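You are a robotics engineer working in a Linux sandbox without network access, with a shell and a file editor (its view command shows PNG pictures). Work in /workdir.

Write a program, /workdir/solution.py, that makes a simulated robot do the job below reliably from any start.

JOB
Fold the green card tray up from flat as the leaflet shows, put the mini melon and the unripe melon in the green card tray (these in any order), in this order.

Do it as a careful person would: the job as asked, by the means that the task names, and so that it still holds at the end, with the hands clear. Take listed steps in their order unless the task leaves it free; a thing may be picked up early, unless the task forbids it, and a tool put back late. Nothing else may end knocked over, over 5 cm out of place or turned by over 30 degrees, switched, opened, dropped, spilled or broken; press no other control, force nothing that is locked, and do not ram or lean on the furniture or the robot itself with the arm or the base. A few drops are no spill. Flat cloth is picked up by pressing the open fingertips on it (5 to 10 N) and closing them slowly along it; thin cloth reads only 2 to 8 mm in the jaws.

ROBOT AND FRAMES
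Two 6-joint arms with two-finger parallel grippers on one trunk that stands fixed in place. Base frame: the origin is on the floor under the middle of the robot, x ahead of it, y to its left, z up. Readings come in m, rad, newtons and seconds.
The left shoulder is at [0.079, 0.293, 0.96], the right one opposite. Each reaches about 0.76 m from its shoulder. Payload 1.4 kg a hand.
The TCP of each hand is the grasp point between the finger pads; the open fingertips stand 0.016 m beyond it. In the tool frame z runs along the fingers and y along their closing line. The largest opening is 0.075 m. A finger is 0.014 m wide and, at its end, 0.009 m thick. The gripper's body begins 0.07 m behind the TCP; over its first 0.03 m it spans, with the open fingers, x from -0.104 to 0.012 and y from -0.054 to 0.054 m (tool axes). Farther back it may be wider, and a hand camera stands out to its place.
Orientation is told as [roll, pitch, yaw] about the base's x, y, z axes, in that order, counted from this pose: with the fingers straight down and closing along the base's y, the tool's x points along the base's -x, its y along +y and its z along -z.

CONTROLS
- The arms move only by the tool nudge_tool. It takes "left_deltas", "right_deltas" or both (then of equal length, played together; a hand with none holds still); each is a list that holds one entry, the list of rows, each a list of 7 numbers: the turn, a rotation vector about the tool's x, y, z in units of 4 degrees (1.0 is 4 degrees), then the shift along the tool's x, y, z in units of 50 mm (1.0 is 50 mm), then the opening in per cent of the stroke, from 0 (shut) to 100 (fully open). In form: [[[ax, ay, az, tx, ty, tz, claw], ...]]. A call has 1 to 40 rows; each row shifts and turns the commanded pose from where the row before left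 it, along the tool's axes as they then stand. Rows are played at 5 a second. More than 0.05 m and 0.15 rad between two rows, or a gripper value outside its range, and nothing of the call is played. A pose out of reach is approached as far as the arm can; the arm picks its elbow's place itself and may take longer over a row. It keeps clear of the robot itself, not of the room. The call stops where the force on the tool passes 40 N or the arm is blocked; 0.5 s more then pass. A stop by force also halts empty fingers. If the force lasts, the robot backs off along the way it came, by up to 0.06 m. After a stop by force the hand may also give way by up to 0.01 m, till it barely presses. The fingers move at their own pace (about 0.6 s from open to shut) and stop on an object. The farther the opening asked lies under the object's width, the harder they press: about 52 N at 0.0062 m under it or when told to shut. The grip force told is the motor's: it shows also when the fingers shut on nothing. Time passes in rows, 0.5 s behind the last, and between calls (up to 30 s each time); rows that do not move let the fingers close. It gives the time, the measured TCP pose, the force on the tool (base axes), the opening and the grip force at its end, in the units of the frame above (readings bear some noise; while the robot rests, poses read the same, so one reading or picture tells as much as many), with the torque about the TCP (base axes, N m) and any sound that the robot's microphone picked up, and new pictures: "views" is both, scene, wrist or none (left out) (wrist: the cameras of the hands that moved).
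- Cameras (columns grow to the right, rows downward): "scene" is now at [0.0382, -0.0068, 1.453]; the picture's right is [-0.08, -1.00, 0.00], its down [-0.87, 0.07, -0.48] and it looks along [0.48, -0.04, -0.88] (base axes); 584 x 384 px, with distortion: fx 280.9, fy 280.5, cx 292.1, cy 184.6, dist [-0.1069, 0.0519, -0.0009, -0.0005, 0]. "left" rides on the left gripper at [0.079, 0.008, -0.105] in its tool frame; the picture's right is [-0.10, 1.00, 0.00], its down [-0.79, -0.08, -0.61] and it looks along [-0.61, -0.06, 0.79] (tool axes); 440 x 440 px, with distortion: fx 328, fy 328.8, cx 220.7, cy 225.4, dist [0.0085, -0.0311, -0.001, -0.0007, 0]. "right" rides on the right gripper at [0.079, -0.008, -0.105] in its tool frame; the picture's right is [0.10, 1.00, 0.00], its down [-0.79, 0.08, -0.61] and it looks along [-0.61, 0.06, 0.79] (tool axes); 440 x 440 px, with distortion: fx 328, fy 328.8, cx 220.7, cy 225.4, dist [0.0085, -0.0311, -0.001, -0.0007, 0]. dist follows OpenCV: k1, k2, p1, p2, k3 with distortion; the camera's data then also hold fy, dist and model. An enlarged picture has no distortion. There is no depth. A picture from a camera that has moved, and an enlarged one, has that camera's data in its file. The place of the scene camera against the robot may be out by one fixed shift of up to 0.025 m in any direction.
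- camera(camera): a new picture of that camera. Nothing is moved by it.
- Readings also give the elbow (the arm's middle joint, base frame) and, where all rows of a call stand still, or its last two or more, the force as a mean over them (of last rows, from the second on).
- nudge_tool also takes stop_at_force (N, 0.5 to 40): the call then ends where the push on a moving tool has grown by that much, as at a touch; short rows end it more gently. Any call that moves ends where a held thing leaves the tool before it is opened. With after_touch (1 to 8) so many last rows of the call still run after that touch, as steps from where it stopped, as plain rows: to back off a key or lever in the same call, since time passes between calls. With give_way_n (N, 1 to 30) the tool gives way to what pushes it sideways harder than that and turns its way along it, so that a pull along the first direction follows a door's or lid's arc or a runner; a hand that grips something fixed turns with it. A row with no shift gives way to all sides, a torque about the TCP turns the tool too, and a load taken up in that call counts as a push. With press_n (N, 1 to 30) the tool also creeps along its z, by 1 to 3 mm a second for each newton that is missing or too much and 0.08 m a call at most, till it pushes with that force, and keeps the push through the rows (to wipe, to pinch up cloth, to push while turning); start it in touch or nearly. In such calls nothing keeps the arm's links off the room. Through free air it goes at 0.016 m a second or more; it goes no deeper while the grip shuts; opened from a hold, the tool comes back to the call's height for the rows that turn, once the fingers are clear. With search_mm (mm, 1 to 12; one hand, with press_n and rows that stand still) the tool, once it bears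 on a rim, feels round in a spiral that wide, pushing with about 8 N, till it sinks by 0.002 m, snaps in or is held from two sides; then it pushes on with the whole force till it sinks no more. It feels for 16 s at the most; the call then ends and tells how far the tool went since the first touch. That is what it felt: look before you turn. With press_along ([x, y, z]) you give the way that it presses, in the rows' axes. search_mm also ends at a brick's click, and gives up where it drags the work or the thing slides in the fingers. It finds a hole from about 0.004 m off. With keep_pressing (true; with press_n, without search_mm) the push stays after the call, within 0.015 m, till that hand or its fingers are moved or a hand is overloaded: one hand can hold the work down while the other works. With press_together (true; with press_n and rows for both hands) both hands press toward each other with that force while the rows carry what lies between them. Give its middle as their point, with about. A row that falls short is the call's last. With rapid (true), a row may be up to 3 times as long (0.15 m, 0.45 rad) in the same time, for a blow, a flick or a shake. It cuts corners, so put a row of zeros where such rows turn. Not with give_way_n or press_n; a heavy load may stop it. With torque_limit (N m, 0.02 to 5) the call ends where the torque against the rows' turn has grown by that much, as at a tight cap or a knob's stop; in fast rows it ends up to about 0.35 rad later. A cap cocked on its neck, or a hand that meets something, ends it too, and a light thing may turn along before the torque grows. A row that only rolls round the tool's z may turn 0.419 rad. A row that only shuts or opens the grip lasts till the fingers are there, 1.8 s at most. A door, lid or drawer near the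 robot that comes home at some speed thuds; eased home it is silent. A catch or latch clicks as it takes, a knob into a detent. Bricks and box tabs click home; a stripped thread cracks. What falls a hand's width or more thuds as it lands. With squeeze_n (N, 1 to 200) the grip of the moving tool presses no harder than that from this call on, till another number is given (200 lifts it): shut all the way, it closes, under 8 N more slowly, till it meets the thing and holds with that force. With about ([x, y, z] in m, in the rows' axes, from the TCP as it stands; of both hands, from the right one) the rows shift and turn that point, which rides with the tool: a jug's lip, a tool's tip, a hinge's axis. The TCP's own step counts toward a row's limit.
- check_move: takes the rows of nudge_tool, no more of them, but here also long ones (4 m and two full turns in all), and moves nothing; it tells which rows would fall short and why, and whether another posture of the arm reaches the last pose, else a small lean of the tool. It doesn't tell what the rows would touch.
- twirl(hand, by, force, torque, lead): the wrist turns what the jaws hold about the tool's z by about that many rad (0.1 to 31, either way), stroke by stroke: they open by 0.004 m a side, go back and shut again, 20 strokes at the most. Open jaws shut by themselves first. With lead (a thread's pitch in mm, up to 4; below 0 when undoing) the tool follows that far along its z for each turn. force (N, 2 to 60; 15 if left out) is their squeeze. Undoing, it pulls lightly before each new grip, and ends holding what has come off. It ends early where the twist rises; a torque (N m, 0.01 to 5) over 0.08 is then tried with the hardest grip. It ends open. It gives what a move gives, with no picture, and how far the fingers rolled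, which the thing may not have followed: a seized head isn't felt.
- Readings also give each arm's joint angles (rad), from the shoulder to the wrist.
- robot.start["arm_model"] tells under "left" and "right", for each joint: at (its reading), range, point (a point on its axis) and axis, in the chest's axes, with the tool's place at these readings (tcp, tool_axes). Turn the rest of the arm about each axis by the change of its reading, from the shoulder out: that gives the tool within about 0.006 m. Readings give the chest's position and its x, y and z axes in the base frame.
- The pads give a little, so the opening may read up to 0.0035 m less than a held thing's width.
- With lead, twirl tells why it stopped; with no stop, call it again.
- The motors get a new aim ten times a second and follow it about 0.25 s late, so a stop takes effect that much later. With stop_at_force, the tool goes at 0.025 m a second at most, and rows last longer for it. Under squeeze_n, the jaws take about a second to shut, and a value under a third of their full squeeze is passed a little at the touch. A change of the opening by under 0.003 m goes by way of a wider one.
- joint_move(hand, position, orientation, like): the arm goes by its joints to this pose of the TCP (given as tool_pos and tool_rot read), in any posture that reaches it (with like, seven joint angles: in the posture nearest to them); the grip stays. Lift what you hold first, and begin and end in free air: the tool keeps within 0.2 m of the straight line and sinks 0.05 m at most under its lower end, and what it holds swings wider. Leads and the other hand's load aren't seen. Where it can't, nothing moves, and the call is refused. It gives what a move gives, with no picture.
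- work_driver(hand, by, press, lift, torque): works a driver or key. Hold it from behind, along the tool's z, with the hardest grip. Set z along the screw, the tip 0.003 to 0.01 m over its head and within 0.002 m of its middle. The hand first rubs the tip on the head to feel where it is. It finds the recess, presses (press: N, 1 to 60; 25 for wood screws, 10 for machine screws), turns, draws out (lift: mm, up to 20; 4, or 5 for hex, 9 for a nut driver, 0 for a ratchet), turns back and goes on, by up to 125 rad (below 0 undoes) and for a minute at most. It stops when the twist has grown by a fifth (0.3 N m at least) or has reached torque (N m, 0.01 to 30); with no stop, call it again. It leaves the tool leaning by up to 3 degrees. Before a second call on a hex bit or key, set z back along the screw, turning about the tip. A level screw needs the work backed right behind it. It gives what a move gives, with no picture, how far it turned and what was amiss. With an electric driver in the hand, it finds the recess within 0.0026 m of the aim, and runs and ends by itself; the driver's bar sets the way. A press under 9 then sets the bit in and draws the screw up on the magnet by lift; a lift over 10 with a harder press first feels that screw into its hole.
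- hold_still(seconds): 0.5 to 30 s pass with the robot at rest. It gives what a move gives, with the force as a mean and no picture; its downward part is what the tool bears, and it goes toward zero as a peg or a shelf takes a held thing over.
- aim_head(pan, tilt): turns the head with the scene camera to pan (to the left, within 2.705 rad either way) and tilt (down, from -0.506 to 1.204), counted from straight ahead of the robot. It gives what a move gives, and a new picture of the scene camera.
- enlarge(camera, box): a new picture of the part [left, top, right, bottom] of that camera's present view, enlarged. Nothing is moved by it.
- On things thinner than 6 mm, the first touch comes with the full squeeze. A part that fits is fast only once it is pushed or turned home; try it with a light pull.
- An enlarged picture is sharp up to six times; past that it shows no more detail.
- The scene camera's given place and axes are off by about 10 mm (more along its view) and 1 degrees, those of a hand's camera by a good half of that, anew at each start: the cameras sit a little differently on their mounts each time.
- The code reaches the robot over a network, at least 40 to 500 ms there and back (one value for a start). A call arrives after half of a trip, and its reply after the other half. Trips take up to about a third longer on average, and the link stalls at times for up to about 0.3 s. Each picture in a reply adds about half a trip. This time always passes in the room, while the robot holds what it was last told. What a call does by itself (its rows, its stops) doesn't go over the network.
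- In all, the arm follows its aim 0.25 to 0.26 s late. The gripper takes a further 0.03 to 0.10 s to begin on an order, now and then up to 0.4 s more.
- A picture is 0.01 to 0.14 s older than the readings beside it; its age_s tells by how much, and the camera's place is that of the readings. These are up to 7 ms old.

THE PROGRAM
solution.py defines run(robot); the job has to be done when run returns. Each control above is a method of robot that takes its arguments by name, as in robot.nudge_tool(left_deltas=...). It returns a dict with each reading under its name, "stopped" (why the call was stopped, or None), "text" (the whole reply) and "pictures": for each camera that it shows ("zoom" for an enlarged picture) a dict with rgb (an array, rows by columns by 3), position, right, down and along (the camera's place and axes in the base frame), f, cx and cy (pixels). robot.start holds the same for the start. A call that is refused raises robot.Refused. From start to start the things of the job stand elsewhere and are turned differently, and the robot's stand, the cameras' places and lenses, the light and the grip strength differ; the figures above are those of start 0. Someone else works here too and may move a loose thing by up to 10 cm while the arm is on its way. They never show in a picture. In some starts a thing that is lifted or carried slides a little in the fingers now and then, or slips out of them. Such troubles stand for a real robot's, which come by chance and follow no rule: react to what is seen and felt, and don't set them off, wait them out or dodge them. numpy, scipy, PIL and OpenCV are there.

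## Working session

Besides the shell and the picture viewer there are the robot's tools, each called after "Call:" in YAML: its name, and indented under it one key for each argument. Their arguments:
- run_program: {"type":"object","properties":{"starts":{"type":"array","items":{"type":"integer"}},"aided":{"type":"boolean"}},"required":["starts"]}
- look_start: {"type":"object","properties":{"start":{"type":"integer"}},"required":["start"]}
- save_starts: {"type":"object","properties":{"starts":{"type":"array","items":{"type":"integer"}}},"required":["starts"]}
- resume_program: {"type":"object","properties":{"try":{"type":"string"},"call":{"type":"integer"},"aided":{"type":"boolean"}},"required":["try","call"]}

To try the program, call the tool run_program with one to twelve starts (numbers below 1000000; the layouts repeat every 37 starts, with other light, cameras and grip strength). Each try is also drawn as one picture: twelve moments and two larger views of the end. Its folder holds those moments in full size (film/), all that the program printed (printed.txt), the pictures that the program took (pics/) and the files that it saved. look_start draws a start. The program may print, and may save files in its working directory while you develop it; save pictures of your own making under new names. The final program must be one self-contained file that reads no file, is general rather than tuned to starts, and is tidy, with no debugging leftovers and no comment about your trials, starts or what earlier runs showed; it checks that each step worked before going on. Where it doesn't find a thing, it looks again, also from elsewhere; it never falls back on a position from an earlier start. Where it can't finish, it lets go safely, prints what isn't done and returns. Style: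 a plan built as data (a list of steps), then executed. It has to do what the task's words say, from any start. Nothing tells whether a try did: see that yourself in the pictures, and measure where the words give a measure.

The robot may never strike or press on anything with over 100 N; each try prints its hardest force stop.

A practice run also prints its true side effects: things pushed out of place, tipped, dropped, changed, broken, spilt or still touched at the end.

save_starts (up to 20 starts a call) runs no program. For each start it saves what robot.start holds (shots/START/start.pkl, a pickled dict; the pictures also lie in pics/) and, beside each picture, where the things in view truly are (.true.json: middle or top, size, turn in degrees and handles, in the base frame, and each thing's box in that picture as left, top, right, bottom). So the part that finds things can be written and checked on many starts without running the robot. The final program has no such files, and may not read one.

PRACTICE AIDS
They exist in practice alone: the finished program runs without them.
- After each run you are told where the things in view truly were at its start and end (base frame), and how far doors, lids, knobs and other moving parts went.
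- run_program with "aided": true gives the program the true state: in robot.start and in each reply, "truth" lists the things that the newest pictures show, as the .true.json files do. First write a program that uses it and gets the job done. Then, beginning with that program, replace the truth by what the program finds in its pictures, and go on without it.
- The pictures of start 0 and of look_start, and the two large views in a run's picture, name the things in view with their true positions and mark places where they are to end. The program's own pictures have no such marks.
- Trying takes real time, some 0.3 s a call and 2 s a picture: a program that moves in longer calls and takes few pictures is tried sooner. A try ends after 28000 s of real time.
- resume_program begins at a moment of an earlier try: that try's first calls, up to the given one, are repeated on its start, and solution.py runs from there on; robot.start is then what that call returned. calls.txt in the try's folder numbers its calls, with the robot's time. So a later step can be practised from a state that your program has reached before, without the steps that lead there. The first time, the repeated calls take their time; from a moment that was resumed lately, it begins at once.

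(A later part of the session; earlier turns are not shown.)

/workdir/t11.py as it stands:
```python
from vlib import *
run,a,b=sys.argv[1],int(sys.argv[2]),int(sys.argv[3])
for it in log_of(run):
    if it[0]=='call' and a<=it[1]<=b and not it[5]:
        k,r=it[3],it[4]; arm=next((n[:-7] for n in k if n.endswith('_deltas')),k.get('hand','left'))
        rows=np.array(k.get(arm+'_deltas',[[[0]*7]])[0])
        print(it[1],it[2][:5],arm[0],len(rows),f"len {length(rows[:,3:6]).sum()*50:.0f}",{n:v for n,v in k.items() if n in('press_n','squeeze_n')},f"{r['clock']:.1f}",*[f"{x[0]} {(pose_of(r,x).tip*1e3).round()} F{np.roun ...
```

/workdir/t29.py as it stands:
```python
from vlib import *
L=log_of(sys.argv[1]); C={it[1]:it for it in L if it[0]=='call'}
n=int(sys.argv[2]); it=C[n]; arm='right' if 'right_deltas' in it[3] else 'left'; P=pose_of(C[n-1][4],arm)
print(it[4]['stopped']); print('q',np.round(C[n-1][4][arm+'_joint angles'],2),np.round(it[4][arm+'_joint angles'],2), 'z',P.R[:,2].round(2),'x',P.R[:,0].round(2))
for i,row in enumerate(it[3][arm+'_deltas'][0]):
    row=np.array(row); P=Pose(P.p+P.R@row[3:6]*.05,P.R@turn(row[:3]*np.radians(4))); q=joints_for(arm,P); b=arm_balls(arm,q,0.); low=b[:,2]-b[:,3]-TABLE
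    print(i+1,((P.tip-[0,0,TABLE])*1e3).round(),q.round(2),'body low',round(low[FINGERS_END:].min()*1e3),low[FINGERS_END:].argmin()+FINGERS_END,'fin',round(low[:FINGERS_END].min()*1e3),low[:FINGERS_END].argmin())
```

Call:
run_program:
  starts: [0,11,14,18,34,29,17,33]
  aided: true

```text
start 0: the program ran to its end; ended at 281 s after 97 calls; force stops 0; side effects: none; picture: runs/053_start0/film.png
truly, at the start (base frame, m): green card tray middle [0.282, 0.058, 0.741], turned -44.0 degrees; mini melon middle [0.764, -0.124, 0.772], turned 106.0 degrees; green card tray inside top [0.285, 0.061, 0.743], turned -44.0 degrees; unripe melon middle [0.668, -0.149, 0.772], turned -74.0 degrees; green card tray back wall middle [0.352, 0.131, 0.741], turned to 0.0 degrees (shut 90.0, open 0.0); green card tray right front ear middle [0.322, -0.118, 0.741], turned to 0.0 degrees (shut 90.0, open 0.0); green card tray left back ear middle [0.242, 0.235, 0.741], turned to 0.0 degrees (shut 90.0, open 0.0); green card tray right inner wall middle [0.443, -0.097, 0.741], turned to 0.0 degrees (shut 90.0, open 0.0); green card tray right wall top middle [0.419, -0.073, 0.741], turned to 0.0 degrees (shut 90.0, open 0.0); green card tray right outer wall middle [0.394, -0.049, 0.741], turned to 0.0 degrees (shut 90.0, open 0.0); green card tray right back ear middle [0.46, 0.025, 0.741], turned to 0.0 degrees (shut 90.0, open 0.0); green card tray left outer wall middle [0.171, 0.166, 0.741], turned to 0.0 degrees (shut 90.0, open 0.0); green card tray front wall middle [0.212, -0.014, 0.741], turned to 0.0 degrees (shut 90.0, open 0.0); leaflet middle [0.587, 0.349, 0.873], turned -35.0 degrees; melon rest middle [0.716, -0.137, 0.744], turned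 106.0 degrees
truly, at the end (base frame, m): green card tray middle [0.282, 0.058, 0.741], turned -44.0 degrees; mini melon middle [0.274, 0.095, 0.77], turned 143.0 degrees; green card tray inside top [0.285, 0.061, 0.743], turned -44.0 degrees; unripe melon middle [0.352, 0.024, 0.77], turned -51.0 degrees; leaflet middle [0.587, 0.349, 0.873], turned -35.0 degrees; green card tray right front ear middle [0.322, -0.118, 0.742], turned to 0.0 degrees (shut 90.0, open 0.0); green card tray left back ear middle [0.242, 0.235, 0.742], turned to 0.0 degrees (shut 90.0, open 0.0); green card tray right inner wall middle [0.443, -0.097, 0.742], turned to -0.0 degrees (shut 90.0, open 0.0); green card tray right wall top middle [0.419, -0.073, 0.742], turned to -0.0 degrees (shut 90.0, open 0.0); green card tray right outer wall middle [0.394, -0.049, 0.741], turned to 0.0 degrees (shut 90.0, open 0.0); green card tray back wall middle [0.352, 0.131, 0.741], turned to 0.0 degrees (shut 90.0, open 0.0); green card tray left outer wall middle [0.171, 0.166, 0.742], turned to 0.0 degrees (shut 90.0, open 0.0)
truly, parts that move: green card tray back wall turns from 90 (shut) to 0 (open) degrees: 0 at the start, 0 to 0 on the way, 0 at the end; green card tray right front ear turns from 90 (shut) to 0 (open) degrees: 0 at the start, 0 to 0 on the way, 0 at the end; green card tray left back ear turns from 90 (shut) to 0 (open) degrees: 0 at the start, 0 to 0 on the way, 0 at the end; green card tray right inner wall turns from 90 (shut) to 0 (open) degrees: 0 at the start, 0 to 0 on the way, -0 at the end; green card tray right wall top turns from 90 (shut) to 0 (open) degrees: 0 at the start, 0 to 0 on the way, -0 at the end; green card tray right outer wall turns from 90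 (shut) to 0 (open) degrees: 0 at the start, 0 to 0 on the way, 0 at the end; green card tray right back ear turns from 90 (shut) to 0 (open) degrees: 0 at the start, 0 to 0 on the way, 0 at the end; green card tray left outer wall turns from 90 (shut) to 0 (open) degrees: 0 at the start, 0 to 0 on the way, 0 at the end

start 11: the program ran to its end; ended at 240 s after 101 calls; force stops 0; side effects: none; picture: runs/053_start11/film.png
truly, at the start (base frame, m): green card tray middle [0.393, 0.092, 0.741], turned -30.0 degrees; mini melon middle [0.802, -0.215, 0.772], turned 111.0 degrees; green card tray inside top [0.395, 0.095, 0.743], turned -30.0 degrees; unripe melon middle [0.709, -0.25, 0.772], turned -69.0 degrees; leaflet middle [0.55, 0.432, 0.873], turned -43.0 degrees; green card tray left back ear middle [0.312, 0.253, 0.741], turned to 0.0 degrees (shut 90.0, open 0.0); green card tray left inner wall middle [0.199, 0.204, 0.741], turned to 0.0 degrees (shut 90.0, open 0.0); green card tray left wall top middle [0.228, 0.187, 0.741], turned to 0.0 degrees (shut 90.0, open 0.0); green card tray left outer wall middle [0.259, 0.169, 0.741], turned to 0.0 degrees (shut 90.0, open 0.0); green card tray back wall middle [0.443, 0.179, 0.741], turned to 0.0 degrees (shut 90.0, open 0.0)
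truly, at the end (base frame, m): green card tray middle [0.393, 0.092, 0.741], turned -30.0 degrees; mini melon middle [0.334, 0.12, 0.77], turned -54.0 degrees; green card tray inside top [0.395, 0.095, 0.743], turned -30.0 degrees; unripe melon middle [0.438, 0.047, 0.77], turned -26.0 degrees; leaflet middle [0.55, 0.432, 0.873], turned -43.0 degrees; green card tray left back ear middle [0.312, 0.253, 0.742], turned to 0.0 degrees (shut 90.0, open 0.0); green card tray left inner wall middle [0.199, 0.204, 0.742], turned to -0.0 degrees (shut 90.0, open 0.0); green card tray left wall top middle [0.228, 0.187, 0.742], turned to -0.0 degrees (shut 90.0, open 0.0); green card tray right front ear middle [0.474, -0.07, 0.742], turned to 0.0 degrees (shut 90.0, open 0.0); green card tray left outer wall middle [0.259, 0.169, 0.742], turned to 0.0 degrees (shut 90.0, open 0.0); green card tray back wall middle [0.443, 0.179, 0.741], turned to 0.0 degrees (shut 90.0, open 0.0); green card tray front wall middle [0.343, 0.004, 0.741], turned to 0.0 degrees (shut 90.0, open 0.0)
truly, parts that move: green card tray left back ear turns from 90 (shut) to 0 (open) degrees: 0 at the start, 0 to 0 on the way, 0 at the end; green card tray left inner wall turns from 90 (shut) to 0 (open) degrees: 0 at the start, 0 to 0 on the way, -0 at the end; green card tray left wall top turns from 90 (shut) to 0 (open) degrees: 0 at the start, 0 to 0 on the way, -0 at the end; green card tray left outer wall turns from 90 (shut) to 0 (open) degrees: 0 at the start, 0 to 0 on the way, 0 at the end; green card tray back wall turns from 90 (shut) to 0 (open) degrees: 0 at the start, 0 to 0 on the way, 0 at the end; green card tray right front ear turns from 90 (shut) to 0 (open) degrees: 0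 at the start, 0 to 0 on the way, 0 at the end; green card tray front wall turns from 90 (shut) to 0 (open) degrees: 0 at the start, 0 to 0 on the way, 0 at the end; green card tray left front ear turns from 90 (shut) to 0 (open) degrees: 0 at the start, 0 to 0 on the way, 0 at the end

start 14: the program ran to its end; ended at 221 s after 97 calls; force stops 0; side effects: none; picture: runs/053_start14/film.png
truly, at the start (base frame, m): green card tray middle [0.303, 0.242, 0.741], turned -56.0 degrees; mini melon middle [0.719, -0.007, 0.772], turned -29.0 degrees; green card tray inside top [0.306, 0.244, 0.743], turned -56.0 degrees; unripe melon middle [0.769, 0.079, 0.772], turned 151.0 degrees; green card tray back wall middle [0.386, 0.299, 0.741], turned to 0.0 degrees (shut 90.0, open 0.0); green card tray front wall middle [0.22, 0.185, 0.741], turned to 0.0 degrees (shut 90.0, open 0.0); green card tray left outer wall middle [0.216, 0.37, 0.741], turned to 0.0 degrees (shut 90.0, open 0.0); green card tray right outer wall middle [0.391, 0.114, 0.741], turned to 0.0 degrees (shut 90.0, open 0.0); green card tray left back ear middle [0.3, 0.423, 0.741], turned to 0.0 degrees (shut 90.0, open 0.0); green card tray right back ear middle [0.47, 0.173, 0.741], turned to 0.0 degrees (shut 90.0, open 0.0); green card tray left wall top middle [0.196, 0.399, 0.741], turned to 0.0 degrees (shut 90.0, open 0.0); green card tray right front ear middle [0.306, 0.061, 0.741], turned to 0.0 degrees (shut 90.0, open 0.0); leaflet middle [0.539, 0.374, 0.873], turned -47.0 degrees; green card tray right wall top middle [0.41, 0.085, 0.741], turned to 0.0 degrees (shut 90.0, open 0.0); green card tray left inner wall middle [0.177, 0.427, 0.741], turned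 to 0.0 degrees (shut 90.0, open 0.0); green card tray right inner wall middle [0.43, 0.057, 0.741], turned to 0.0 degrees (shut 90.0, open 0.0)
truly, at the end (base frame, m): green card tray middle [0.303, 0.242, 0.741], turned -56.0 degrees; mini melon middle [0.326, 0.167, 0.77], turned 118.0 degrees; green card tray inside top [0.306, 0.244, 0.743], turned -56.0 degrees; unripe melon middle [0.773, 0.079, 0.772], turned 152.0 degrees; green card tray left back ear middle [0.3, 0.423, 0.742], turned to -0.0 degrees (shut 90.0, open 0.0); leaflet middle [0.541, 0.385, 0.873], turned -45.0 degrees; green card tray left outer wall middle [0.216, 0.37, 0.741], turned to 0.0 degrees (shut 90.0, open 0.0); green card tray left wall top middle [0.196, 0.399, 0.742], turned to -0.0 degrees (shut 90.0, open 0.0); green card tray back wall middle [0.386, 0.299, 0.741], turned to 0.0 degrees (shut 90.0, open 0.0); green card tray left inner wall middle [0.177, 0.427, 0.741], turned to -0.0 degrees (shut 90.0, open 0.0); green card tray front wall middle [0.22, 0.185, 0.741], turned to 0.0 degrees (shut 90.0, open 0.0); green card tray right back ear middle [0.47, 0.173, 0.742], turned to 0.0 degrees (shut 90.0, open 0.0)
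truly, parts that move: green card tray back wall turns from 90 (shut) to 0 (open) degrees: 0 at the start, 0 to 0 on the way, 0 at the end; green card tray front wall turns from 90 (shut) to 0 (open) degrees: 0 at the start, 0 to 0 on the way, 0 at the end; green card tray left outer wall turns from 90 (shut) to 0 (open) degrees: 0 at the start, 0 to 0 on the way, 0 at the end; green card tray right outer wall turns from 90 (shut) to 0 (open) degrees: 0 at the start, 0 to 0 on the way, 0 at the end; green card tray left back ear turns from 90 (shut) to 0 (open) degrees: 0 at the start, 0 to 0 on the way, -0 at the end; green card tray right back ear turns from 90 (shut) to 0 (open) degrees: 0 at the start, 0 to 0 on the way, 0 at the end; green card tray left wall top turns from 90 (shut) to 0 (open) degrees: 0 at the start, 0 to 0 on the way, -0 at the end; green card tray right front ear turns from 90 (shut) to 0 (open) degrees: 0 at the start, 0 to 0 on the way, 0 at the end

start 18: the program ran to its end; ended at 257 s after 109 calls; force stops 0; side effects: none; picture: runs/053_start18/film.png
truly, at the start (base frame, m): green card tray middle [0.357, 0.153, 0.741], turned -55.0 degrees; mini melon middle [0.756, -0.081, 0.772], turned -177.0 degrees; green card tray inside top [0.36, 0.155, 0.743], turned -55.0 degrees; unripe melon middle [0.76, -0.18, 0.772], turned 3.0 degrees; green card tray back wall middle [0.439, 0.211, 0.741], turned to 0.0 degrees (shut 90.0, open 0.0); green card tray left outer wall middle [0.267, 0.279, 0.741], turned to 0.0 degrees (shut 90.0, open 0.0); green card tray front wall middle [0.275, 0.095, 0.741], turned to 0.0 degrees (shut 90.0, open 0.0); green card tray left back ear middle [0.35, 0.334, 0.741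], turned to 0.0 degrees (shut 90.0, open 0.0); green card tray left wall top middle [0.247, 0.308, 0.741], turned to 0.0 degrees (shut 90.0, open 0.0); green card tray left front ear middle [0.188, 0.219, 0.741], turned to 0.0 degrees (shut 90.0, open 0.0); green card tray left inner wall middle [0.227, 0.336, 0.741], turned to 0.0 degrees (shut 90.0, open 0.0); green card tray right outer wall middle [0.446, 0.027, 0.741], turned to 0.0 degrees (shut 90.0, open 0.0); green card tray right back ear middle [0.525, 0.087, 0.741], turned to 0.0 degrees (shut 90.0, open 0.0); green card tray right front ear middle [0.363, -0.028, 0.741], turned to 0.0 degrees (shut 90.0, open 0.0); green card tray right wall top middle [0.467, -0.002, 0.741], turned to 0.0 degrees (shut 90.0, open 0.0); green card tray right inner wall middle [0.486, -0.03, 0.741], turned to 0.0 degrees (shut 90.0, open 0.0)
truly, at the end (base frame, m): green card tray middle [0.357, 0.153, 0.741], turned -55.0 degrees; mini melon middle [0.364, 0.084, 0.77], turned -127.0 degrees; green card tray inside top [0.36, 0.155, 0.743], turned -55.0 degrees; unripe melon middle [0.314, 0.187, 0.77], turned 126.0 degrees; green card tray left back ear middle [0.35, 0.334, 0.741], turned to 0.0 degrees (shut 90.0, open 0.0); green card tray left inner wall middle [0.227, 0.336, 0.741], turned to -0.0 degrees (shut 90.0, open 0.0); green card tray left wall top middle [0.247, 0.308, 0.741], turned to -0.0 degrees (shut 90.0, open 0.0); green card tray left outer wall middle [0.267, 0.279, 0.741], turned to 0.0 degrees (shut 90.0, open 0.0); leaflet middle [0.575, 0.472, 0.873], turned -43.0 degrees; green card tray left front ear middle [0.188, 0.219, 0.741], turned to 0.0 degrees (shut 90.0, open 0.0); green card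 tray back wall middle [0.439, 0.211, 0.741], turned to 0.0 degrees (shut 90.0, open 0.0); green card tray right front ear middle [0.363, -0.028, 0.742], turned to 0.0 degrees (shut 90.0, open 0.0)
truly, parts that move: green card tray back wall turns from 90 (shut) to 0 (open) degrees: 0 at the start, 0 to 0 on the way, 0 at the end; green card tray left outer wall turns from 90 (shut) to 0 (open) degrees: 0 at the start, 0 to 0 on the way, 0 at the end; green card tray front wall turns from 90 (shut) to 0 (open) degrees: 0 at the start, 0 to 0 on the way, 0 at the end; green card tray left back ear turns from 90 (shut) to 0 (open) degrees: 0 at the start, 0 to 0 on the way, 0 at the end; green card tray left wall top turns from 90 (shut) to 0 (open) degrees: 0 at the start, 0 to 0 on the way, -0 at the end; green card tray left front ear turns from 90 (shut) to 0 (open) degrees: 0 at the start, 0 to 0 on the way, 0 at the end; green card tray left inner wall turns from 90 (shut) to 0 (open) degrees: 0 at the start, 0 to 0 on the way, -0 at the end; green card tray right outer wall turns from 90 (shut) to 0 (open) degrees: 0 at the start, 0 to 0 on the way, 0 at the end

start 34: the program ran to its end; ended at 250 s after 101 calls; force stops 0; side effects: none; picture: runs/053_start34/film.png
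truly, at the start (base frame, m): green card tray middle [0.355, 0.251, 0.741], turned -13.0 degrees; mini melon middle [0.666, -0.013, 0.772], turned -119.0 degrees; green card tray inside top [0.356, 0.255, 0.743], turned -13.0 degrees; unripe melon middle [0.752, -0.062, 0.772], turned 61.0 degrees; green card tray front wall middle [0.333, 0.153, 0.741], turned to 0.0 degrees (shut 90.0, open 0.0); green card tray back wall middle [0.377, 0.349, 0.741], turned to 0.0 degrees (shut 90.0, open 0.0); green card tray left outer wall middle [0.204, 0.285, 0.741], turned to 0.0 degrees (shut 90.0, open 0.0); green card tray left front ear middle [0.186, 0.188, 0.741], turned to 0.0 degrees (shut 90.0, open 0.0); green card tray left wall top middle [0.17, 0.293, 0.741], turned to 0.0 degrees (shut 90.0, open 0.0); green card tray left back ear middle [0.23, 0.381, 0.741], turned to 0.0 degrees (shut 90.0, open 0.0); green card tray right outer wall middle [0.506, 0.217, 0.741], turned to 0.0 degrees (shut 90.0, open 0.0); green card tray right front ear middle [0.48, 0.121, 0.741], turned to 0.0 degrees (shut 90.0, open 0.0); green card tray left inner wall middle [0.137, 0.301, 0.741], turned to 0.0 degrees (shut 90.0, open 0.0); green card tray right wall top middle [0.54, 0.209, 0.741], turned to 0.0 degrees (shut 90.0, open 0.0); green card tray right back ear middle [0.524, 0.314, 0.741], turned to 0.0 degrees (shut 90.0, open 0.0); green card tray right inner wall middle [0.574, 0.201, 0.741], turned to 0.0 degrees (shut 90.0, open 0.0)
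truly, at the end (base frame, m): green card tray middle [0.355, 0.251, 0.741], turned -13.0 degrees; mini melon middle [0.409, 0.237, 0.77], turned -139.0 degrees; green card tray inside top [0.356, 0.255, 0.743], turned -13.0 degrees; unripe melon middle [0.294, 0.267, 0.77], turned 82.0 degrees; green card tray left back ear middle [0.23, 0.381, 0.742], turned to 0.0 degrees (shut 90.0, open 0.0); green card tray back wall middle [0.377, 0.349, 0.741], turned to 0.0 degrees (shut 90.0, open 0.0); green card tray left outer wall middle [0.204, 0.285, 0.742], turned to 0.0 degrees (shut 90.0, open 0.0); green card tray left wall top middle [0.17, 0.293, 0.742], turned to -0.0 degrees (shut 90.0, open 0.0); leaflet middle [0.604, 0.468, 0.873], turned -44.0 degrees; green card tray left inner wall middle [0.137, 0.301, 0.742], turned to -0.0 degrees (shut 90.0, open 0.0); green card tray right back ear middle [0.524, 0.314, 0.742], turned to 0.0 degrees (shut 90.0, open 0.0); green card tray left front ear middle [0.186, 0.188, 0.742], turned to 0.0 degrees (shut 90.0, open 0.0); green card tray front wall middle [0.333, 0.153, 0.741], turned to 0.0 degrees (shut 90.0, open 0.0); green card tray right outer wall middle [0.506, 0.216, 0.741], turned to 0.0 degrees (shut 90.0, open 0.0)
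truly, parts that move: green card tray front wall turns from 90 (shut) to 0 (open) degrees: 0 at the start, 0 to 0 on the way, 0 at the end; green card tray back wall turns from 90 (shut) to 0 (open) degrees: 0 at the start, 0 to 0 on the way, 0 at the end; green card tray left outer wall turns from 90 (shut) to 0 (open) degrees: 0 at the start, 0 to 0 on the way, 0 at the end; green card tray left front ear turns from 90 (shut) to 0 (open) degrees: 0 at the start, 0 to 0 on the way, 0 at the end; green card tray left wall top turns from 90 (shut) to 0 (open) degrees: 0 at the start, 0 to 0 on the way, -0 at the end; green card tray left back ear turns from 90 (shut) to 0 (open) degrees: 0 at the start, 0 to 0 on the way, 0 at the end; green card tray right outer wall turns from 90 (shut) to 0 (open) degrees: 0 at the start, 0 to 0 on the way, 0 at the end; green card tray right front ear turns from 90 (shut) to 0 (open) degrees: 0 at the start, 0 to 0 on the way, 0 at the end

start 29: the program ran to its end; ended at 290 s after 101 calls; force stops 0; side effects: none; picture: runs/053_start29/film.png
truly, at the start (base frame, m): green card tray middle [0.408, 0.117, 0.741], turned -32.0 degrees; mini melon middle [0.77, -0.179, 0.772], turned 65.0 degrees; green card tray inside top [0.41, 0.12, 0.743], turned -32.0 degrees; unripe melon middle [0.681, -0.135, 0.772], turned -115.0 degrees; green card tray left outer wall middle [0.276, 0.198, 0.741], turned to 0.0 degrees (shut 90.0, open 0.0); green card tray left wall top middle [0.246, 0.216, 0.741], turned to 0.0 degrees (shut 90.0, open 0.0); green card tray left front ear middle [0.227, 0.112, 0.741], turned to 0.0 degrees (shut 90.0, open 0.0); green card tray left inner wall middle [0.217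, 0.234, 0.741], turned to 0.0 degrees (shut 90.0, open 0.0); green card tray left back ear middle [0.331, 0.281, 0.741], turned to 0.0 degrees (shut 90.0, open 0.0); green card tray right front ear middle [0.485, -0.047, 0.741], turned to 0.0 degrees (shut 90.0, open 0.0); green card tray front wall middle [0.355, 0.031, 0.741], turned to 0.0 degrees (shut 90.0, open 0.0); green card tray back wall middle [0.46, 0.203, 0.741], turned to 0.0 degrees (shut 90.0, open 0.0); green card tray right outer wall middle [0.54, 0.036, 0.741], turned to 0.0 degrees (shut 90.0, open 0.0); green card tray right wall top middle [0.57, 0.018, 0.741], turned to 0.0 degrees (shut 90.0, open 0.0); green card tray right inner wall middle [0.599, 0.0, 0.741], turned to 0.0 degrees (shut 90.0, open 0.0); green card tray right back ear middle [0.588, 0.123, 0.741], turned to 0.0 degrees (shut 90.0, open 0.0)
truly, at the end (base frame, m): green card tray middle [0.408, 0.117, 0.741], turned -32.0 degrees; mini melon middle [0.379, 0.155, 0.77], turned 32.0 degrees; green card tray inside top [0.41, 0.121, 0.743], turned -32.0 degrees; unripe melon middle [0.45, 0.066, 0.77], turned 164.0 degrees; leaflet middle [0.545, 0.428, 0.873], turned -28.0 degrees; green card tray left back ear middle [0.331, 0.281, 0.742], turned to 0.0 degrees (shut 90.0, open 0.0); green card tray left inner wall middle [0.217, 0.234, 0.742], turned to -0.0 degrees (shut 90.0, open 0.0); green card tray left wall top middle [0.246, 0.216, 0.742], turned to -0.0 degrees (shut 90.0, open 0.0); green card tray left outer wall middle [0.276, 0.198, 0.742], turned to 0.0 degrees (shut 90.0, open 0.0); green card tray back wall middle [0.461, 0.203, 0.742], turned to 0.0 degrees (shut 90.0, open 0.0); green card tray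 right front ear middle [0.485, -0.047, 0.741], turned to 0.0 degrees (shut 90.0, open 0.0)
truly, parts that move: green card tray left outer wall turns from 90 (shut) to 0 (open) degrees: 0 at the start, 0 to 0 on the way, 0 at the end; green card tray left wall top turns from 90 (shut) to 0 (open) degrees: 0 at the start, 0 to 0 on the way, -0 at the end; green card tray left front ear turns from 90 (shut) to 0 (open) degrees: 0 at the start, 0 to 0 on the way, 0 at the end; green card tray left inner wall turns from 90 (shut) to 0 (open) degrees: 0 at the start, 0 to 0 on the way, -0 at the end; green card tray left back ear turns from 90 (shut) to 0 (open) degrees: 0 at the start, 0 to 0 on the way, 0 at the end; green card tray right front ear turns from 90 (shut) to 0 (open) degrees: 0 at the start, 0 to 0 on the way, 0 at the end; green card tray front wall turns from 90 (shut) to 0 (open) degrees: 0 at the start, 0 to 0 on the way, 0 at the end; green card tray back wall turns from 90 (shut) to 0 (open) degrees: 0 at the start, 0 to 0 on the way, 0 at the end

start 17: the program ran to its end; ended at 345 s after 117 calls; force stops 1, the hardest at 40 N; side effects: none; picture: runs/053_start17/film.png
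truly, at the start (base frame, m): green card tray middle [0.363, 0.018, 0.741], turned -58.0 degrees; mini melon middle [0.769, -0.203, 0.772], turned 69.0 degrees; green card tray inside top [0.366, 0.02, 0.743], turned -58.0 degrees; unripe melon middle [0.677, -0.166, 0.772], turned -111.0 degrees; green card tray left inner wall middle [0.243, 0.207, 0.741], turned to 0.0 degrees (shut 90.0, open 0.0); green card tray left wall top middle [0.261, 0.178, 0.741], turned to 0.0 degrees (shut 90.0, open 0.0); green card tray left outer wall middle [0.28, 0.149, 0.741], turned to 0.0 degrees (shut 90.0, open 0.0); green card tray left back ear middle [0.366, 0.199, 0.741], turned to 0.0 degrees (shut 90.0, open 0.0); green card tray left front ear middle [0.198, 0.092, 0.741], turned to 0.0 degrees (shut 90.0, open 0.0); green card tray right front ear middle [0.36, -0.163, 0.741], turned to 0.0 degrees (shut 90.0, open 0.0); green card tray right outer wall middle [0.446, -0.113, 0.741], turned to 0.0 degrees (shut 90.0, open 0.0); green card tray right wall top middle [0.465, -0.142, 0.741], turned to 0.0 degrees (shut 90.0, open 0.0); green card tray right inner wall middle [0.483, -0.171, 0.741], turned to 0.0 degrees (shut 90.0, open 0.0); green card tray front wall middle [0.278, -0.036, 0.741], turned to 0.0 degrees (shut 90.0, open 0.0); green card tray back wall middle [0.448, 0.072, 0.741], turned to 0.0 degrees (shut 90.0, open 0.0); green card tray right back ear middle [0.528, -0.056, 0.741], turned to 0.0 degrees (shut 90.0, open 0.0)
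truly, at the end (base frame, m): green card tray middle [0.363, 0.018, 0.741], turned -58.0 degrees; mini melon middle [0.396, -0.034, 0.77], turned 127.0 degrees; green card tray inside top [0.366, 0.02, 0.743], turned -58.0 degrees; unripe melon middle [0.303, 0.07, 0.77], turned -54.0 degrees; green card tray right front ear middle [0.36, -0.163, 0.742], turned to 0.0 degrees (shut 90.0, open 0.0); green card tray right inner wall middle [0.483, -0.171, 0.742], turned to -0.0 degrees (shut 90.0, open 0.0); green card tray right wall top middle [0.465, -0.142, 0.742], turned to -0.0 degrees (shut 90.0, open 0.0); green card tray right outer wall middle [0.446, -0.113, 0.742], turned to 0.0 degrees (shut 90.0, open 0.0); leaflet middle [0.591, 0.29, 0.873], turned -60.0 degrees; green card tray left inner wall middle [0.243, 0.207, 0.742], turned to -0.0 degrees (shut 90.0, open 0.0); green card tray left back ear middle [0.366, 0.199, 0.742], turned to 0.0 degrees (shut 90.0, open 0.0); green card tray left wall top middle [0.261, 0.178, 0.742], turned to -0.0 degrees (shut 90.0, open 0.0); green card tray front wall middle [0.278, -0.036, 0.741], turned to 0.0 degrees (shut 90.0, open 0.0); green card tray left outer wall middle [0.28, 0.149, 0.741], turned to 0.0 degrees (shut 90.0, open 0.0)
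truly, parts that move: green card tray left inner wall turns from 90 (shut) to 0 (open) degrees: 0 at the start, 0 to 0 on the way, -0 at the end; green card tray left wall top turns from 90 (shut) to 0 (open) degrees: 0 at the start, 0 to 0 on the way, -0 at the end; green card tray left outer wall turns from 90 (shut) to 0 (open) degrees: 0 at the start, 0 to 0 on the way, 0 at the end; green card tray left back ear turns from 90 (shut) to 0 (open) degrees: 0 at the start, 0 to 0 on the way, 0 at the end; green card tray left front ear turns from 90 (shut) to 0 (open) degrees: 0 at the start, 0 to 0 on the way, 0 at the end; green card tray right front ear turns from 90 (shut) to 0 (open) degrees: 0 at the start, 0 to 0 on the way, 0 at the end; green card tray right outer wall turns from 90 (shut) to 0 (open) degrees: 0 at the start, 0 to 0 on the way, 0 at the end; green card tray right wall top turns from 90 (shut) to 0 (open) degrees: 0 at the start, 0 to 0 on the way, -0 at the end

start 33: the program ran to its end; ended at 235 s after 91 calls; force stops 0; side effects: none; picture: runs/053_start33/film.png
truly, at the start (base frame, m): green card tray middle [0.295, 0.147, 0.741], turned -30.0 degrees; mini melon middle [0.672, -0.099, 0.772], turned -122.0 degrees; green card tray inside top [0.297, 0.151, 0.743], turned -30.0 degrees; unripe melon middle [0.755, -0.153, 0.772], turned 58.0 degrees; green card tray back wall middle [0.346, 0.234, 0.741], turned to 0.0 degrees (shut 90.0, open 0.0); green card tray right back ear middle [0.476, 0.157, 0.741], turned to 0.0 degrees (shut 90.0, open 0.0); green card tray left back ear middle [0.215, 0.309, 0.741], turned to 0.0 degrees (shut 90.0, open 0.0); green card tray right outer wall middle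 [0.429, 0.069, 0.741], turned to 0.0 degrees (shut 90.0, open 0.0); green card tray left outer wall middle [0.161, 0.226, 0.741], turned to 0.0 degrees (shut 90.0, open 0.0); green card tray front wall middle [0.244, 0.061, 0.741], turned to 0.0 degrees (shut 90.0, open 0.0); green card tray right wall top middle [0.459, 0.052, 0.741], turned to 0.0 degrees (shut 90.0, open 0.0); green card tray right front ear middle [0.376, -0.014, 0.741], turned to 0.0 degrees (shut 90.0, open 0.0); green card tray right inner wall middle [0.489, 0.034, 0.741], turned to 0.0 degrees (shut 90.0, open 0.0); green card tray left inner wall middle [0.102, 0.26, 0.741], turned to 0.0 degrees (shut 90.0, open 0.0); leaflet middle [0.552, 0.432, 0.873], turned -30.0 degrees
truly, at the end (base frame, m): green card tray middle [0.295, 0.147, 0.741], turned -30.0 degrees; mini melon middle [0.362, 0.12, 0.77], turned -139.0 degrees; green card tray inside top [0.297, 0.151, 0.743], turned -30.0 degrees; unripe melon middle [0.286, 0.162, 0.77], turned 111.0 degrees; leaflet middle [0.552, 0.432, 0.873], turned -30.0 degrees; green card tray left back ear middle [0.215, 0.309, 0.741], turned to 0.0 degrees (shut 90.0, open 0.0); green card tray back wall middle [0.346, 0.234, 0.741], turned to 0.0 degrees (shut 90.0, open 0.0); green card tray left outer wall middle [0.161, 0.226, 0.741], turned to 0.0 degrees (shut 90.0, open 0.0); green card tray left wall top middle [0.131, 0.243, 0.742], turned to -0.0 degrees (shut 90.0, open 0.0); green card tray left inner wall middle [0.102, 0.26, 0.742], turned to -0.0 degrees (shut 90.0, open 0.0); green card tray right front ear middle [0.376, -0.014, 0.741], turned to 0.0 degrees (shut 90.0, open 0.0)
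truly, parts that move: green card tray back wall turns from 90 (shut) to 0 (open) degrees: 0 at the start, 0 to 0 on the way, 0 at the end; green card tray right back ear turns from 90 (shut) to 0 (open) degrees: 0 at the start, 0 to 0 on the way, 0 at the end; green card tray left back ear turns from 90 (shut) to 0 (open) degrees: 0 at the start, 0 to 0 on the way, 0 at the end; green card tray right outer wall turns from 90 (shut) to 0 (open) degrees: 0 at the start, 0 to 0 on the way, 0 at the end; green card tray left outer wall turns from 90 (shut) to 0 (open) degrees: 0 at the start, 0 to 0 on the way, 0 at the end; green card tray front wall turns from 90 (shut) to 0 (open) degrees: 0 at the start, 0 to 0 on the way, 0 at the end; green card tray right wall top turns from 90 (shut) to 0 (open) degrees: 0 at the start, 0 to 0 on the way, -0 at the end; green card tray right front ear turns from 90 (shut) to 0 (open) degrees: 0 at the start, 0 to 0 on the way, 0 at the end
```

```bash
cd /workdir; cp -r src old/src_053; for n in 14 17 11; do echo "--- $n"; cat runs/053_start$n/trace.txt | cut -c1-190; done; cat m1.out
```

```text
--- 14
survey (0.306,0.241,-55) W1,-2  share 0.92 4mm  scene [  7.   8. -26.  -3. -13.  13.] mounts {'l': [1.0, -1.0, -2.0], 'r': [2.0, 5.0, 6.0]}
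   melons m [ 0.725 -0.004  0.771] off [ 6.  3. -1.] 0 u [0.777 0.082 0.771] off [ 8.  3. -1.] -3
leaflet [0.483 0.307] 44 [-0.015  0.002]
== #23 31s pick up the mini melon
   melons m [ 0.725 -0.004  0.771] off [ 6.  3. -1.] 1 u [0.777 0.082 0.771] off [ 8.  3. -1.] -3
   grasp r 4/8 tilt 60 slope 39 cam -0.6 skew 12
   close [3. 3. 1.] off [8. 7. 0.] -5
   grasp r 8/8 tilt 61 slope 32 cam -0.7 skew 19
   stage 1 lag [-1. -4.  1.] now [4. 2. 3.] r [413. 169.  68.] F[-1. -6.  2.] w75.1
   close [-1. -3.  1.] off [8. 4. 1.] 1
   grasp r 8/8 tilt 61 slope 32 cam -0.7 skew 14
   stage 2 lag [ 0.  0. -3.] now [-1.  1. -0.] r [421. 191.  53.] F[-1. -8.  1.] w75.1
   close [ 0.  5. -0.] off [8. 9. 1.] 32
   grasp r 8/8 tilt 60 slope 25 cam -0.8 skew 2
   stage 3 lag [ 1.  0. -2.] now [ 4. -3.  0.] r [430. 215.  45.] F[ -2. -10.   4.] w75.1
   gripped r [431. 214.  41.] F[1. 6. 1.] w54.2
   risen r [429. 210.  82.] F[-0. -3. -3.] w54.2
== #34 113s lay the mini melon in the tray
   aim r  s0.85 d[ 5. -3.  1.] off 4mm 
   laid -5 r [ 47. -19.  25.] F[-1.  4.  5.] w54.2
   aim r  s0.93 d[ 3. -2.  0.] off 4mm 
   melons m [0.327 0.166 0.771] off [ 1. -1.  1.] 2 u [0.778 0.083 0.771] off [ 7.  3. -1.] 1
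== #53 145s roll the unripe melon nearer
   melons m [0.326 0.166 0.771] off [ 0. -1.  1.] 2 u [0.778 0.083 0.771] off [ 7.  3. -1.] 1
   roll l 0/22 tilt 72 slope 72 cam 0.1 skew 16
   close [-2. -1.  6.] off [5. 2. 6.] -1
   roll l 0/22 tilt 72 slope 72 cam 0.1 skew 15
   rolled l [432. 282.  59.] F[-3. -1.  5.] w0.0
   melons m [0.327 0.166 0.771] off [ 1. -1.  1.] 2 u [0.78  0.083 0.771] off [ 8.  4. -1.] -2
== #61 165s roll the unripe melon nearer
   melons m [0.327 0.166 0.771] off [ 1. -1.  1.] 2 u [0.78  0.083 0.771] off [ 8.  4. -1.] -0
   roll l 0/22 tilt 72 slope 72 cam 0.1 skew 15
   close [-1. -2.  6.] off [7. 2. 5.] -0
   roll l 0/22 tilt 72 slope 72 cam 0.1 skew 15
   rolled l [432. 279.  59.] F[-3. -1.  5.] w0.1
   melons m [0.327 0.166 0.771] off [ 1. -1.  1.] 3 u [0.78  0.083 0.771] off [ 8.  4. -1.] 3
== #69 184s roll the unripe melon nearer
   melons m [0.327 0.166 0.771] off [ 1. -1.  1.] 2 u [0.78  0.083 0.771] off [ 8.  4. -1.] 3
   roll l 0/22 tilt 72 slope 72 cam 0.1 skew 16
   close [ 2. -3.  4.] off [10.  1.  4.] 1
   roll l 0/16 tilt 72 slope 72 cam 0.1 skew 16
   rolled l [428. 287.  59.] F[2. 4. 3.] w0.0
   melons m [0.327 0.166 0.771] off [ 1. -1.  1.] 2 u [0.782 0.082 0.771] off [ 9.  3. -1.] -3
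== #77 204s pick up the unripe melon
   melons m [0.327 0.166 0.771] off [ 1. -1.  1.] 2 u [0.782 0.082 0.771] off [ 9.  3. -1.] -3
Trouble in trying to pick up the unripe melon: no hand can reach the unripe melon
   aim l  s0.93 d[-0. -0. -0.] off 4mm 
== #83 208s pick up the unripe melon
   melons m [0.327 0.166 0.771] off [ 1. -1.  1.] 2 u [0.781 0.082 0.771] off [ 8.  3. -1.] -1
Trouble in trying to pick up the unripe melon: no hand can reach the unripe melon
   aim l  s0.94 d[-0. -0. -0.] off 4mm 
== #89 213s pick up the unripe melon
   melons m [0.327 0.166 0.771] off [ 1. -1.  1.] 2 u [0.781 0.082 0.771] off [ 8.  3. -1.] -1
Trouble in trying to pick up the unripe melon: no hand can reach the unripe melon
   aim l  s0.94 d[-0. -0. -0.] off 4mm 
Stopped: could not pick up the unripe melon. Not done: put the melons in the tray.
--- 17
survey (0.366,0.017,-59) W2,-3  share 0.90 6mm  scene [ -0.  -9. -10.  20.  -5. -15.] mounts {'l': [-3.0, -3.0, 3.0], 'r': [-3.0, -2.0, 3.0]}
   melons m [ 0.765 -0.214  0.771] off [ -4. -11.  -1.] -3 u [ 0.673 -0.175  0.772] off [-4. -9. -0.] -2
leaflet [0.517 0.244] 25 [-0.009 -0.003]
== #23 35s pick up the unripe melon
   melons m [ 0.765 -0.214  0.771] off [ -4. -11.  -1.] -3 u [ 0.673 -0.175  0.772] off [-4. -9. -0.] -2
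   grasp r 0/0 tilt 38 slope 27 cam -0.4 skew 4
   close [0. 8. 0.] off [-4. -1. -0.] -0
   grasp r 8/8 tilt 32 slope 21 cam -0.4 skew 3
   stage 1 lag [ 2.  3. -1.] now [ 2. -2. -1.] r [322. 147.  76.] F[-2. -6. -0.] w75.1
   close [ 0.  1. -1.] off [-3.  0. -1.] -0
   grasp r 8/8 tilt 32 slope 21 cam -0.4 skew 3
   stage 2 lag [ 3. -0. -0.] now [ 3.  4. -0.] r [324. 166.  55.] F[-3. -8. -0.] w75.1
   close [ 2.  4. -5.] off [-1.  4. -6.] -2
   grasp r 0/0 tilt 41 slope 12 cam -0.6 skew 6
   stage 3 lag [-1. -2. -3.] now [-2.  1.  4.] r [314. 188.  19.] F[ -2. -11.   8.] w75.1
   STOP #32 stopped in row 1 (right hand): the force on the tool passed its limit at 40 N (the reading
Trouble in trying to pick up the unripe melon: the right hand was stopped: stopped in row 1 (right hand): the force on the tool passed its limit at 40 N (the readings are from after the stop
   aim l  s0.91 d[0. 0. 0.] off 6mm 
== #40 135s pick up the unripe melon
   melons m [ 0.765 -0.215  0.771] off [ -4. -12.  -1.] -2 u [ 0.674 -0.175  0.772] off [-3. -9. -0.] -1
   grasp r 0/0 tilt 38 slope 20 cam -0.5 skew 7
   close [ 0.  9. -0.] off [-3. -0. -1.] -0
   grasp r 0/0 tilt 41 slope 12 cam -0.6 skew 7
   stage 1 lag [ 0.  1. -4.] now [-2. -3. -3.] r [322. 152.  61.] F[-3. -7.  1.] w75.2
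   close [ 3.  3. -5.] off [-0.  3. -6.] 3
   grasp r 0/0 tilt 41 slope 12 cam -0.6 skew 10
   stage 2 lag [ 2. -0. -0.] now [ 2.  3. -1.] r [320. 177.  40.] F[-4. -7.  0.] w75.2
   close [-1. -3. -1.] off [-2.  0. -7.] 8
   grasp r 0/0 tilt 41 slope 12 cam -0.6 skew 16
   stage 3 lag [-1. -0. -2.] now [-1. -0.  5.] r [315. 185.  19.] F[ -2. -11.   7.] w75.2
   gripped r [315. 190.  19.] F[-2. -7.  2.] w53.3
   risen r [313. 185.  89.] F[ 1. -1. -3.] w53.3
== #51 184s lay the unripe melon in the tray
   aim r  s0.88 d[ 5. -2. -1.] off 4mm 
   laid -4 r [-90. -22.  17.] F[ 3. -3.  6.] w53.3
   aim r  s0.89 d[ 3. -1. -1.] off 4mm 
   melons m [ 0.77  -0.216  0.771] off [ -4. -12.  -1.] -3 u [0.306 0.069 0.772] off [ 3. -1.  2.] -1
== #69 212s roll the mini melon nearer
   melons m [ 0.77  -0.216  0.771] off [ -4. -12.  -1.] -2 u [0.306 0.069 0.772] off [ 3. -1.  2.] -2
   roll r 0/25 tilt 64 slope 63 cam -0.1 skew 21
   close [6. 5. 3.] off [ 2. -7.  2.] -1
   roll r 0/25 tilt 64 slope 63 cam -0.1 skew 21
   rolled r [364. 228.  71.] F[2. 3. 3.] w0.1
   melons m [ 0.739 -0.202  0.771] off [ -4. -11.  -1.] -2 u [0.306 0.07  0.772] off [ 3. -0.  2.] -2
== #77 233s roll the mini melon nearer
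   melons m [ 0.739 -0.202  0.771] off [ -4. -11.  -1.] -2 u [0.306 0.07  0.772] off [ 3. -0.  2.] -2
   roll r 0/25 tilt 64 slope 64 cam 0.0 skew 12
   close [2. 7. 6.] off [-2. -4.  6.] -1
   roll r 0/25 tilt 64 slope 64 cam 0.0 skew 12
   rolled r [335. 198.  69.] F[2. 2. 2.] w0.1
   melons m [ 0.71  -0.192  0.771] off [ -4. -10.   0.] -2 u [0.306 0.069 0.772] off [ 3. -1.  2.] -2
== #85 255s pick up the mini melon
   melons m [ 0.71  -0.192  0.771] off [ -4. -10.   0.] -2 u [0.306 0.069 0.772] off [ 3. -1.  2.] -2
   grasp r 5/0 tilt 42 slope 26 cam -0.5 skew 11
   close [ 5.  8. -0.] off [ 1. -2.  0.] 0
   grasp r 5/0 tilt 42 slope 26 cam -0.5 skew 13
   stage 1 lag [-0.  1.  1.] now [2. 1. 1.] r [351. 176.  72.] F[-2. -7.  1.] w75.0
   close [ 1.  1. -0.] off [ 1. -1. -0.] 0
   grasp r 5/0 tilt 42 slope 26 cam -0.5 skew 12
   stage 2 lag [-1. -0. -2.] now [ 1. -1.  0.] r [350. 194.  49.] F[-3. -8.  0.] w75.0
   close [ 3.  3. -3.] off [ 5.  2. -4.] -1
   grasp r 5/0 tilt 48 slope 22 cam -0.6 skew 12
   stage 3 lag [-1. -1. -2.] now [1. 2. 4.] r [352. 215.  29.] F[ -3. -11.   6.] w75.0
   gripped r [349. 217.  27.] F[-3. -9.  3.] w55.2
   risen r [347. 214.  70.] F[-3. -7. -2.] w55.1
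== #96 310s lay the mini melon in the tray
   aim r  s0.79 d[ 3. -1. -0.] off 4mm W+-4
   laid -5 r [46.  1. 20.] F[1. 1. 9.] w54.4
   aim r  s0.91 d[ 3. -1. -0.] off 4mm W+-4
   melons m [ 0.395 -0.036  0.772] off [-1. -2.  2.] -3 u [0.306 0.07  0.772] off [ 3. -0.  2.] -2
--- 11
survey (0.401,0.092,-31) W1,-2  share 0.93 10mm  scene [-14. -12. -33.  16.   2. -27.] mounts {'l': [-5.0, 6.0, 6.0], 'r': [-6.0, 5.0, 16.0]}
   melons m [ 0.8   -0.223  0.771] off [-2. -8. -1.] 1 u [ 0.706 -0.255  0.771] off [-3. -5. -1.] -1
leaflet [0.506 0.351] 44 [-0.021  0.01 ]
== #23 30s pick up the unripe melon
   melons m [ 0.8   -0.223  0.771] off [-2. -8. -1.] 1 u [ 0.706 -0.255  0.771] off [-3. -5. -1.] -1
   grasp r 0/0 tilt 30 slope 29 cam 0.1 skew 2
   close [ 1. 10.  3.] off [-3.  4.  2.] 0
   grasp r 10/0 tilt 32 slope 25 cam 0.3 skew 1
   stage 1 lag [ 0.  2. -2.] now [ 0.  0. -1.] r [ 417. -141.   81.] F[-6. -5.  0.] w75.2
   close [-1. -4.  0.] off [-4.  1.  3.] -0
   grasp r 5/0 tilt 32 slope 25 cam 0.3 skew 1
   stage 2 lag [-0.  2. -2.] now [-1.  2.  0.] r [ 436. -140.   56.] F[-7. -8.  1.] w75.2
   close [ 0. -1. -1.] off [-3.  0.  2.] 1
   grasp r 5/0 tilt 32 slope 25 cam 0.3 skew 0
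   stage 3 lag [-2.  2. -3.] now [ 2. -1.  1.] r [ 448. -138.   30.] F[-7. -7.  1.] w75.2
   gripped r [ 446. -141.   26.] F[-5. -4. -1.] w53.4
   risen r [ 446. -141.   97.] F[-5. -6. -1.] w53.4
== #34 111s lay the unripe melon in the tray
   aim r  s0.92 d[ 3. -3. -1.] off 9mm 
   laid -0 r [ 58. -28.  23.] F[-2. -1.  6.] w53.4
   aim r  s0.91 d[ 3. -3. -1.] off 9mm 
   melons m [ 0.8   -0.223  0.771] off [-2. -8. -1.] 0 u [0.444 0.045 0.772] off [ 6. -2.  2.] -0
== #52 136s roll the mini melon nearer
   melons m [ 0.8   -0.223  0.771] off [-2. -8. -1.] 1 u [0.444 0.045 0.772] off [ 6. -2.  2.] -0
   roll r 0/26 tilt 72 slope 72 cam 0.1 skew 10
   close [-0. 13. -1.] off [-2.  4. -2.] -3
   roll r 0/26 tilt 68 slope 68 cam 0.1 skew 11
   rolled r [484. -95.  78.] F[1. 0. 4.] w0.0
   melons m [ 0.769 -0.234  0.771] off [-2. -8. -1.] -1 u [0.444 0.045 0.772] off [ 6. -2.  2.] 0
== #60 155s roll the mini melon nearer
   melons m [ 0.769 -0.234  0.771] off [-2. -8. -1.] -1 u [0.444 0.045 0.772] off [ 6. -2.  2.] -0
   roll r 0/26 tilt 64 slope 63 cam 0.1 skew 15
   close [ 1.  9. -1.] off [-2.  1. -2.] -4
   roll r 0/26 tilt 64 slope 63 cam 0.1 skew 14
   rolled r [ 461. -119.   75.] F[3. 2. 2.] w0.0
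   melons m [ 0.741 -0.242  0.771] off [-2. -6.  0.] -2 u [0.444 0.045 0.772] off [ 6. -2.  2.] -0
== #68 174s pick up the mini melon
   melons m [ 0.741 -0.242  0.771] off [-2. -6.  0.] -2 u [0.444 0.045 0.772] off [ 6. -2.  2.] -0
   grasp r 5/0 tilt 41 slope 40 cam 0.2 skew 6
   close [-1.  6.  1.] off [-4.  0.  1.] -3
   grasp r 10/0 tilt 36 slope 35 cam 0.1 skew 6
   stage 1 lag [ 1. -1. -2.] now [ 0.  2. -1.] r [ 444. -123.   80.] F[-7. -5. -0.] w74.4
   close [ 0. -3. -0.] off [-3. -3.  1.] -1
   grasp r 10/0 tilt 36 slope 35 cam 0.1 skew 5
   stage 2 lag [-1. -2. -2.] now [-1.  1.  1.] r [ 459. -119.   60.] F[-1. -0.  1.] w74.4
   close [ 1. -0. -1.] off [-2. -3. -0.] -2
   grasp r 10/0 tilt 36 slope 35 cam 0.1 skew 5
   stage 3 lag [-1. -1. -3.] now [ 0. -1.  0.] r [ 472. -110.   35.] F[-7. -7.  2.] w74.4
   gripped r [ 470. -112.   31.] F[ 5.  4. -1.] w55.1
   risen r [ 468. -111.  104.] F[-4. -5. -1.] w55.1
== #79 210s lay the mini melon in the tray
   aim r  s0.88 d[3. 0. 0.] off 9mm 
   laid 3 r [-77.  -0.  30.] F[2. 0. 8.] w55.1
   aim r  s0.89 d[2. 0. 1.] off 9mm 
   melons m [0.341 0.12  0.771] off [7. 0. 1.] -1 u [0.444 0.045 0.772] off [ 6. -2.  2.] -0
32 (0.462,0.202,-105) 684s cpu 291 costs 1 3 3 4 1 3 2 3 0 0 0 0 0 1 to (0.402,0.112,-105)  ; to (0.402,0.082,-105) 
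1 (0.430,0.161,-91)  699s cpu 271 costs 1 4 2 3 2 2 1 3 1 0 1 1 0 0 to (0.460,0.131,-91) W ; to (0.370,0.101,-81) W
```

```bash
cd /workdir; python3 t11.py 053_start17 28 34 | cut -c1-260; python3 t29.py 053_start17 32; python3 t11.py 053_start14 54 60 | cut -c1-260; ls runs/053_start14/pics | tr '\n' ' '; cat sh.py | head -20
```

```text
29 nudge r 4 len 29 {} 116.3 l [ 321.  411. 1069.] F[-0. -0. -0.] w75.0 g0 r [ 674. -177.  795.] F[-9. -1. -0.] w75.1 g0 
31 nudge r 6 len 47 {} 123.1 l [ 321.  411. 1069.] F[ 1. -1. -0.] w75.0 g0 r [ 688. -157.  759.] F[-11.  -4.   8.] w75.1 g0 
32 nudge r 1 len 2 {} 124.2 l [ 321.  411. 1069.] F[0. 0. 0.] w75.0 g0 r [ 687. -157.  760.] F[-4. -1.  1.] w61.8 g0 
33 nudge l 2 len 0 {} 125.5 l [ 321.  411. 1069.] F[0. 0. 2.] w75.0 g0 r [ 687. -156.  760.] F[-5. -1.  1.] w61.8 g0 
34 nudge r 2 len 0 {} 127.7 l [ 321.  411. 1068.] F[ 0.  0. -0.] w75.0 g0 r [ 692. -158.  763.] F[ 7. -0.  0.] w75.1 g0 
stopped in row 1 (right hand): the force on the tool passed its limit at 40 N (the readings are from after the stop); the commanded pose is now the measured one
q [ 0.15  1.3   0.    0.69  0.55  1.15 -0.85] [ 0.15  1.3   0.    0.69  0.55  1.14 -0.84] z [ 0.45  0.48 -0.75] x [-0.26 -0.73 -0.63]
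1 [ 686. -156.   19.] [ 0.16  1.29  0.71  0.54  1.15 -0.85] body low 42 41 fin 16 0
55 nudge l 18 len 652 {} 150.2 l [744.  87. 854.] F[-4. -1.  3.] w75.1 g0 r [ 343. -286. 1068.] F[ 1. -0.  2.] w74.7 g0 
57 nudge l 8 len 66 {} 153.4 l [801.  79. 826.] F[ 0. -0.  3.] w0.0 g40 r [ 343. -286. 1068.] F[ 1. -0.  0.] w74.7 g0 
58 nudge l 20 len 81 {} 158.2 l [783.  49. 799.] F[-3.  2.  5.] w0.0 g39 r [ 343. -286. 1068.] F[ 2. -0.  0.] w74.7 g0 
59 nudge l 5 len 58 {} 160.0 l [782.  48. 830.] F[ 0.  0. -2.] w0.0 g40 r [ 343. -286. 1068.] F[ 2. -0.  1.] w74.7 g0 
60 nudge l 20 len 736 {} 164.8 l [ 320.  411. 1066.] F[ 0. -0. -0.] w74.2 g0 r [ 343. -286. 1068.] F[ 1. -0.  1.] w74.7 g0 
000_left.json 000_left.png 000_right.json 000_right.png 000_scene.json 000_scene.png 010_left.json 010_left.png 012_left.json 012_left.png 015_left.json 015_left.png 019_right.json 019_right.png 021_right.json 021_right.png 023_right.json 023_right.png 026_scene.json 026_scene.png 027_zoom.json 027_zoom.png 029_scene.json 029_scene.png 030_scene.json 030_scene.png 033_right.json 033_right.png 035_right.json 035_right.png 038_right.json 038_right.png 047_right.json 047_right.png 048_zoom.json 048_zoom.png 062_right.json 062_right.png 063_zoom.json 063_zoom.png 066_scene.json 066_scene.png 067_scene.json 067_scene.png 069_left.json 069_left.png 076_scene.json 076_scene.png 077_scene.json 077_scene.png 079_left.json 079_left.png 085_scene.json 085_scene.png 086_scene.json 086_scene.png 088_left.json 088_left.png 094_scene.json 094_scene.png 095_scene.json 095_scene.png 098_left.json 098_left.png 099_right.json 099_right.png 100_zoom.json 100_zoom.png 101_scene.json 101_scene.png 104_left.json 104_left.png 105_right.json 105_right.png 106_zoom.json 106_zoom.png 107_scene.json 107_scene.png 110_left.json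 110_left.png 111_right.json 111_right.png 112_zoom.json 112_zoom.png """sh.py RUN_startN cols scale n1 n2 ... | a-b : montage of logged pictures"""
from vlib import *
run=sys.argv[1]; S=shots_of(run); ns=[]
for a in sys.argv[4:]:
    if '-' in a: lo,hi=map(int,a.split('-')); ns+=[n for n in S if lo<=n<=hi]
    else: ns.append(int(a))
ims=[]
for n in ns:
    im=decode(S[n][1])['rgb'][...,::-1]; s=float(sys.argv[3])*440/max(im.shape[:2])
    im=cv2.resize(im,None,fx=s,fy=s,interpolation=cv2.INTER_AREA).copy(); cv2.putText(im,f'{n} {S[n][0]}',(4,16),0,.5,(255,255,255),1); ims.append(im)
montage(ims,int(sys.argv[2])); print(ns)
```

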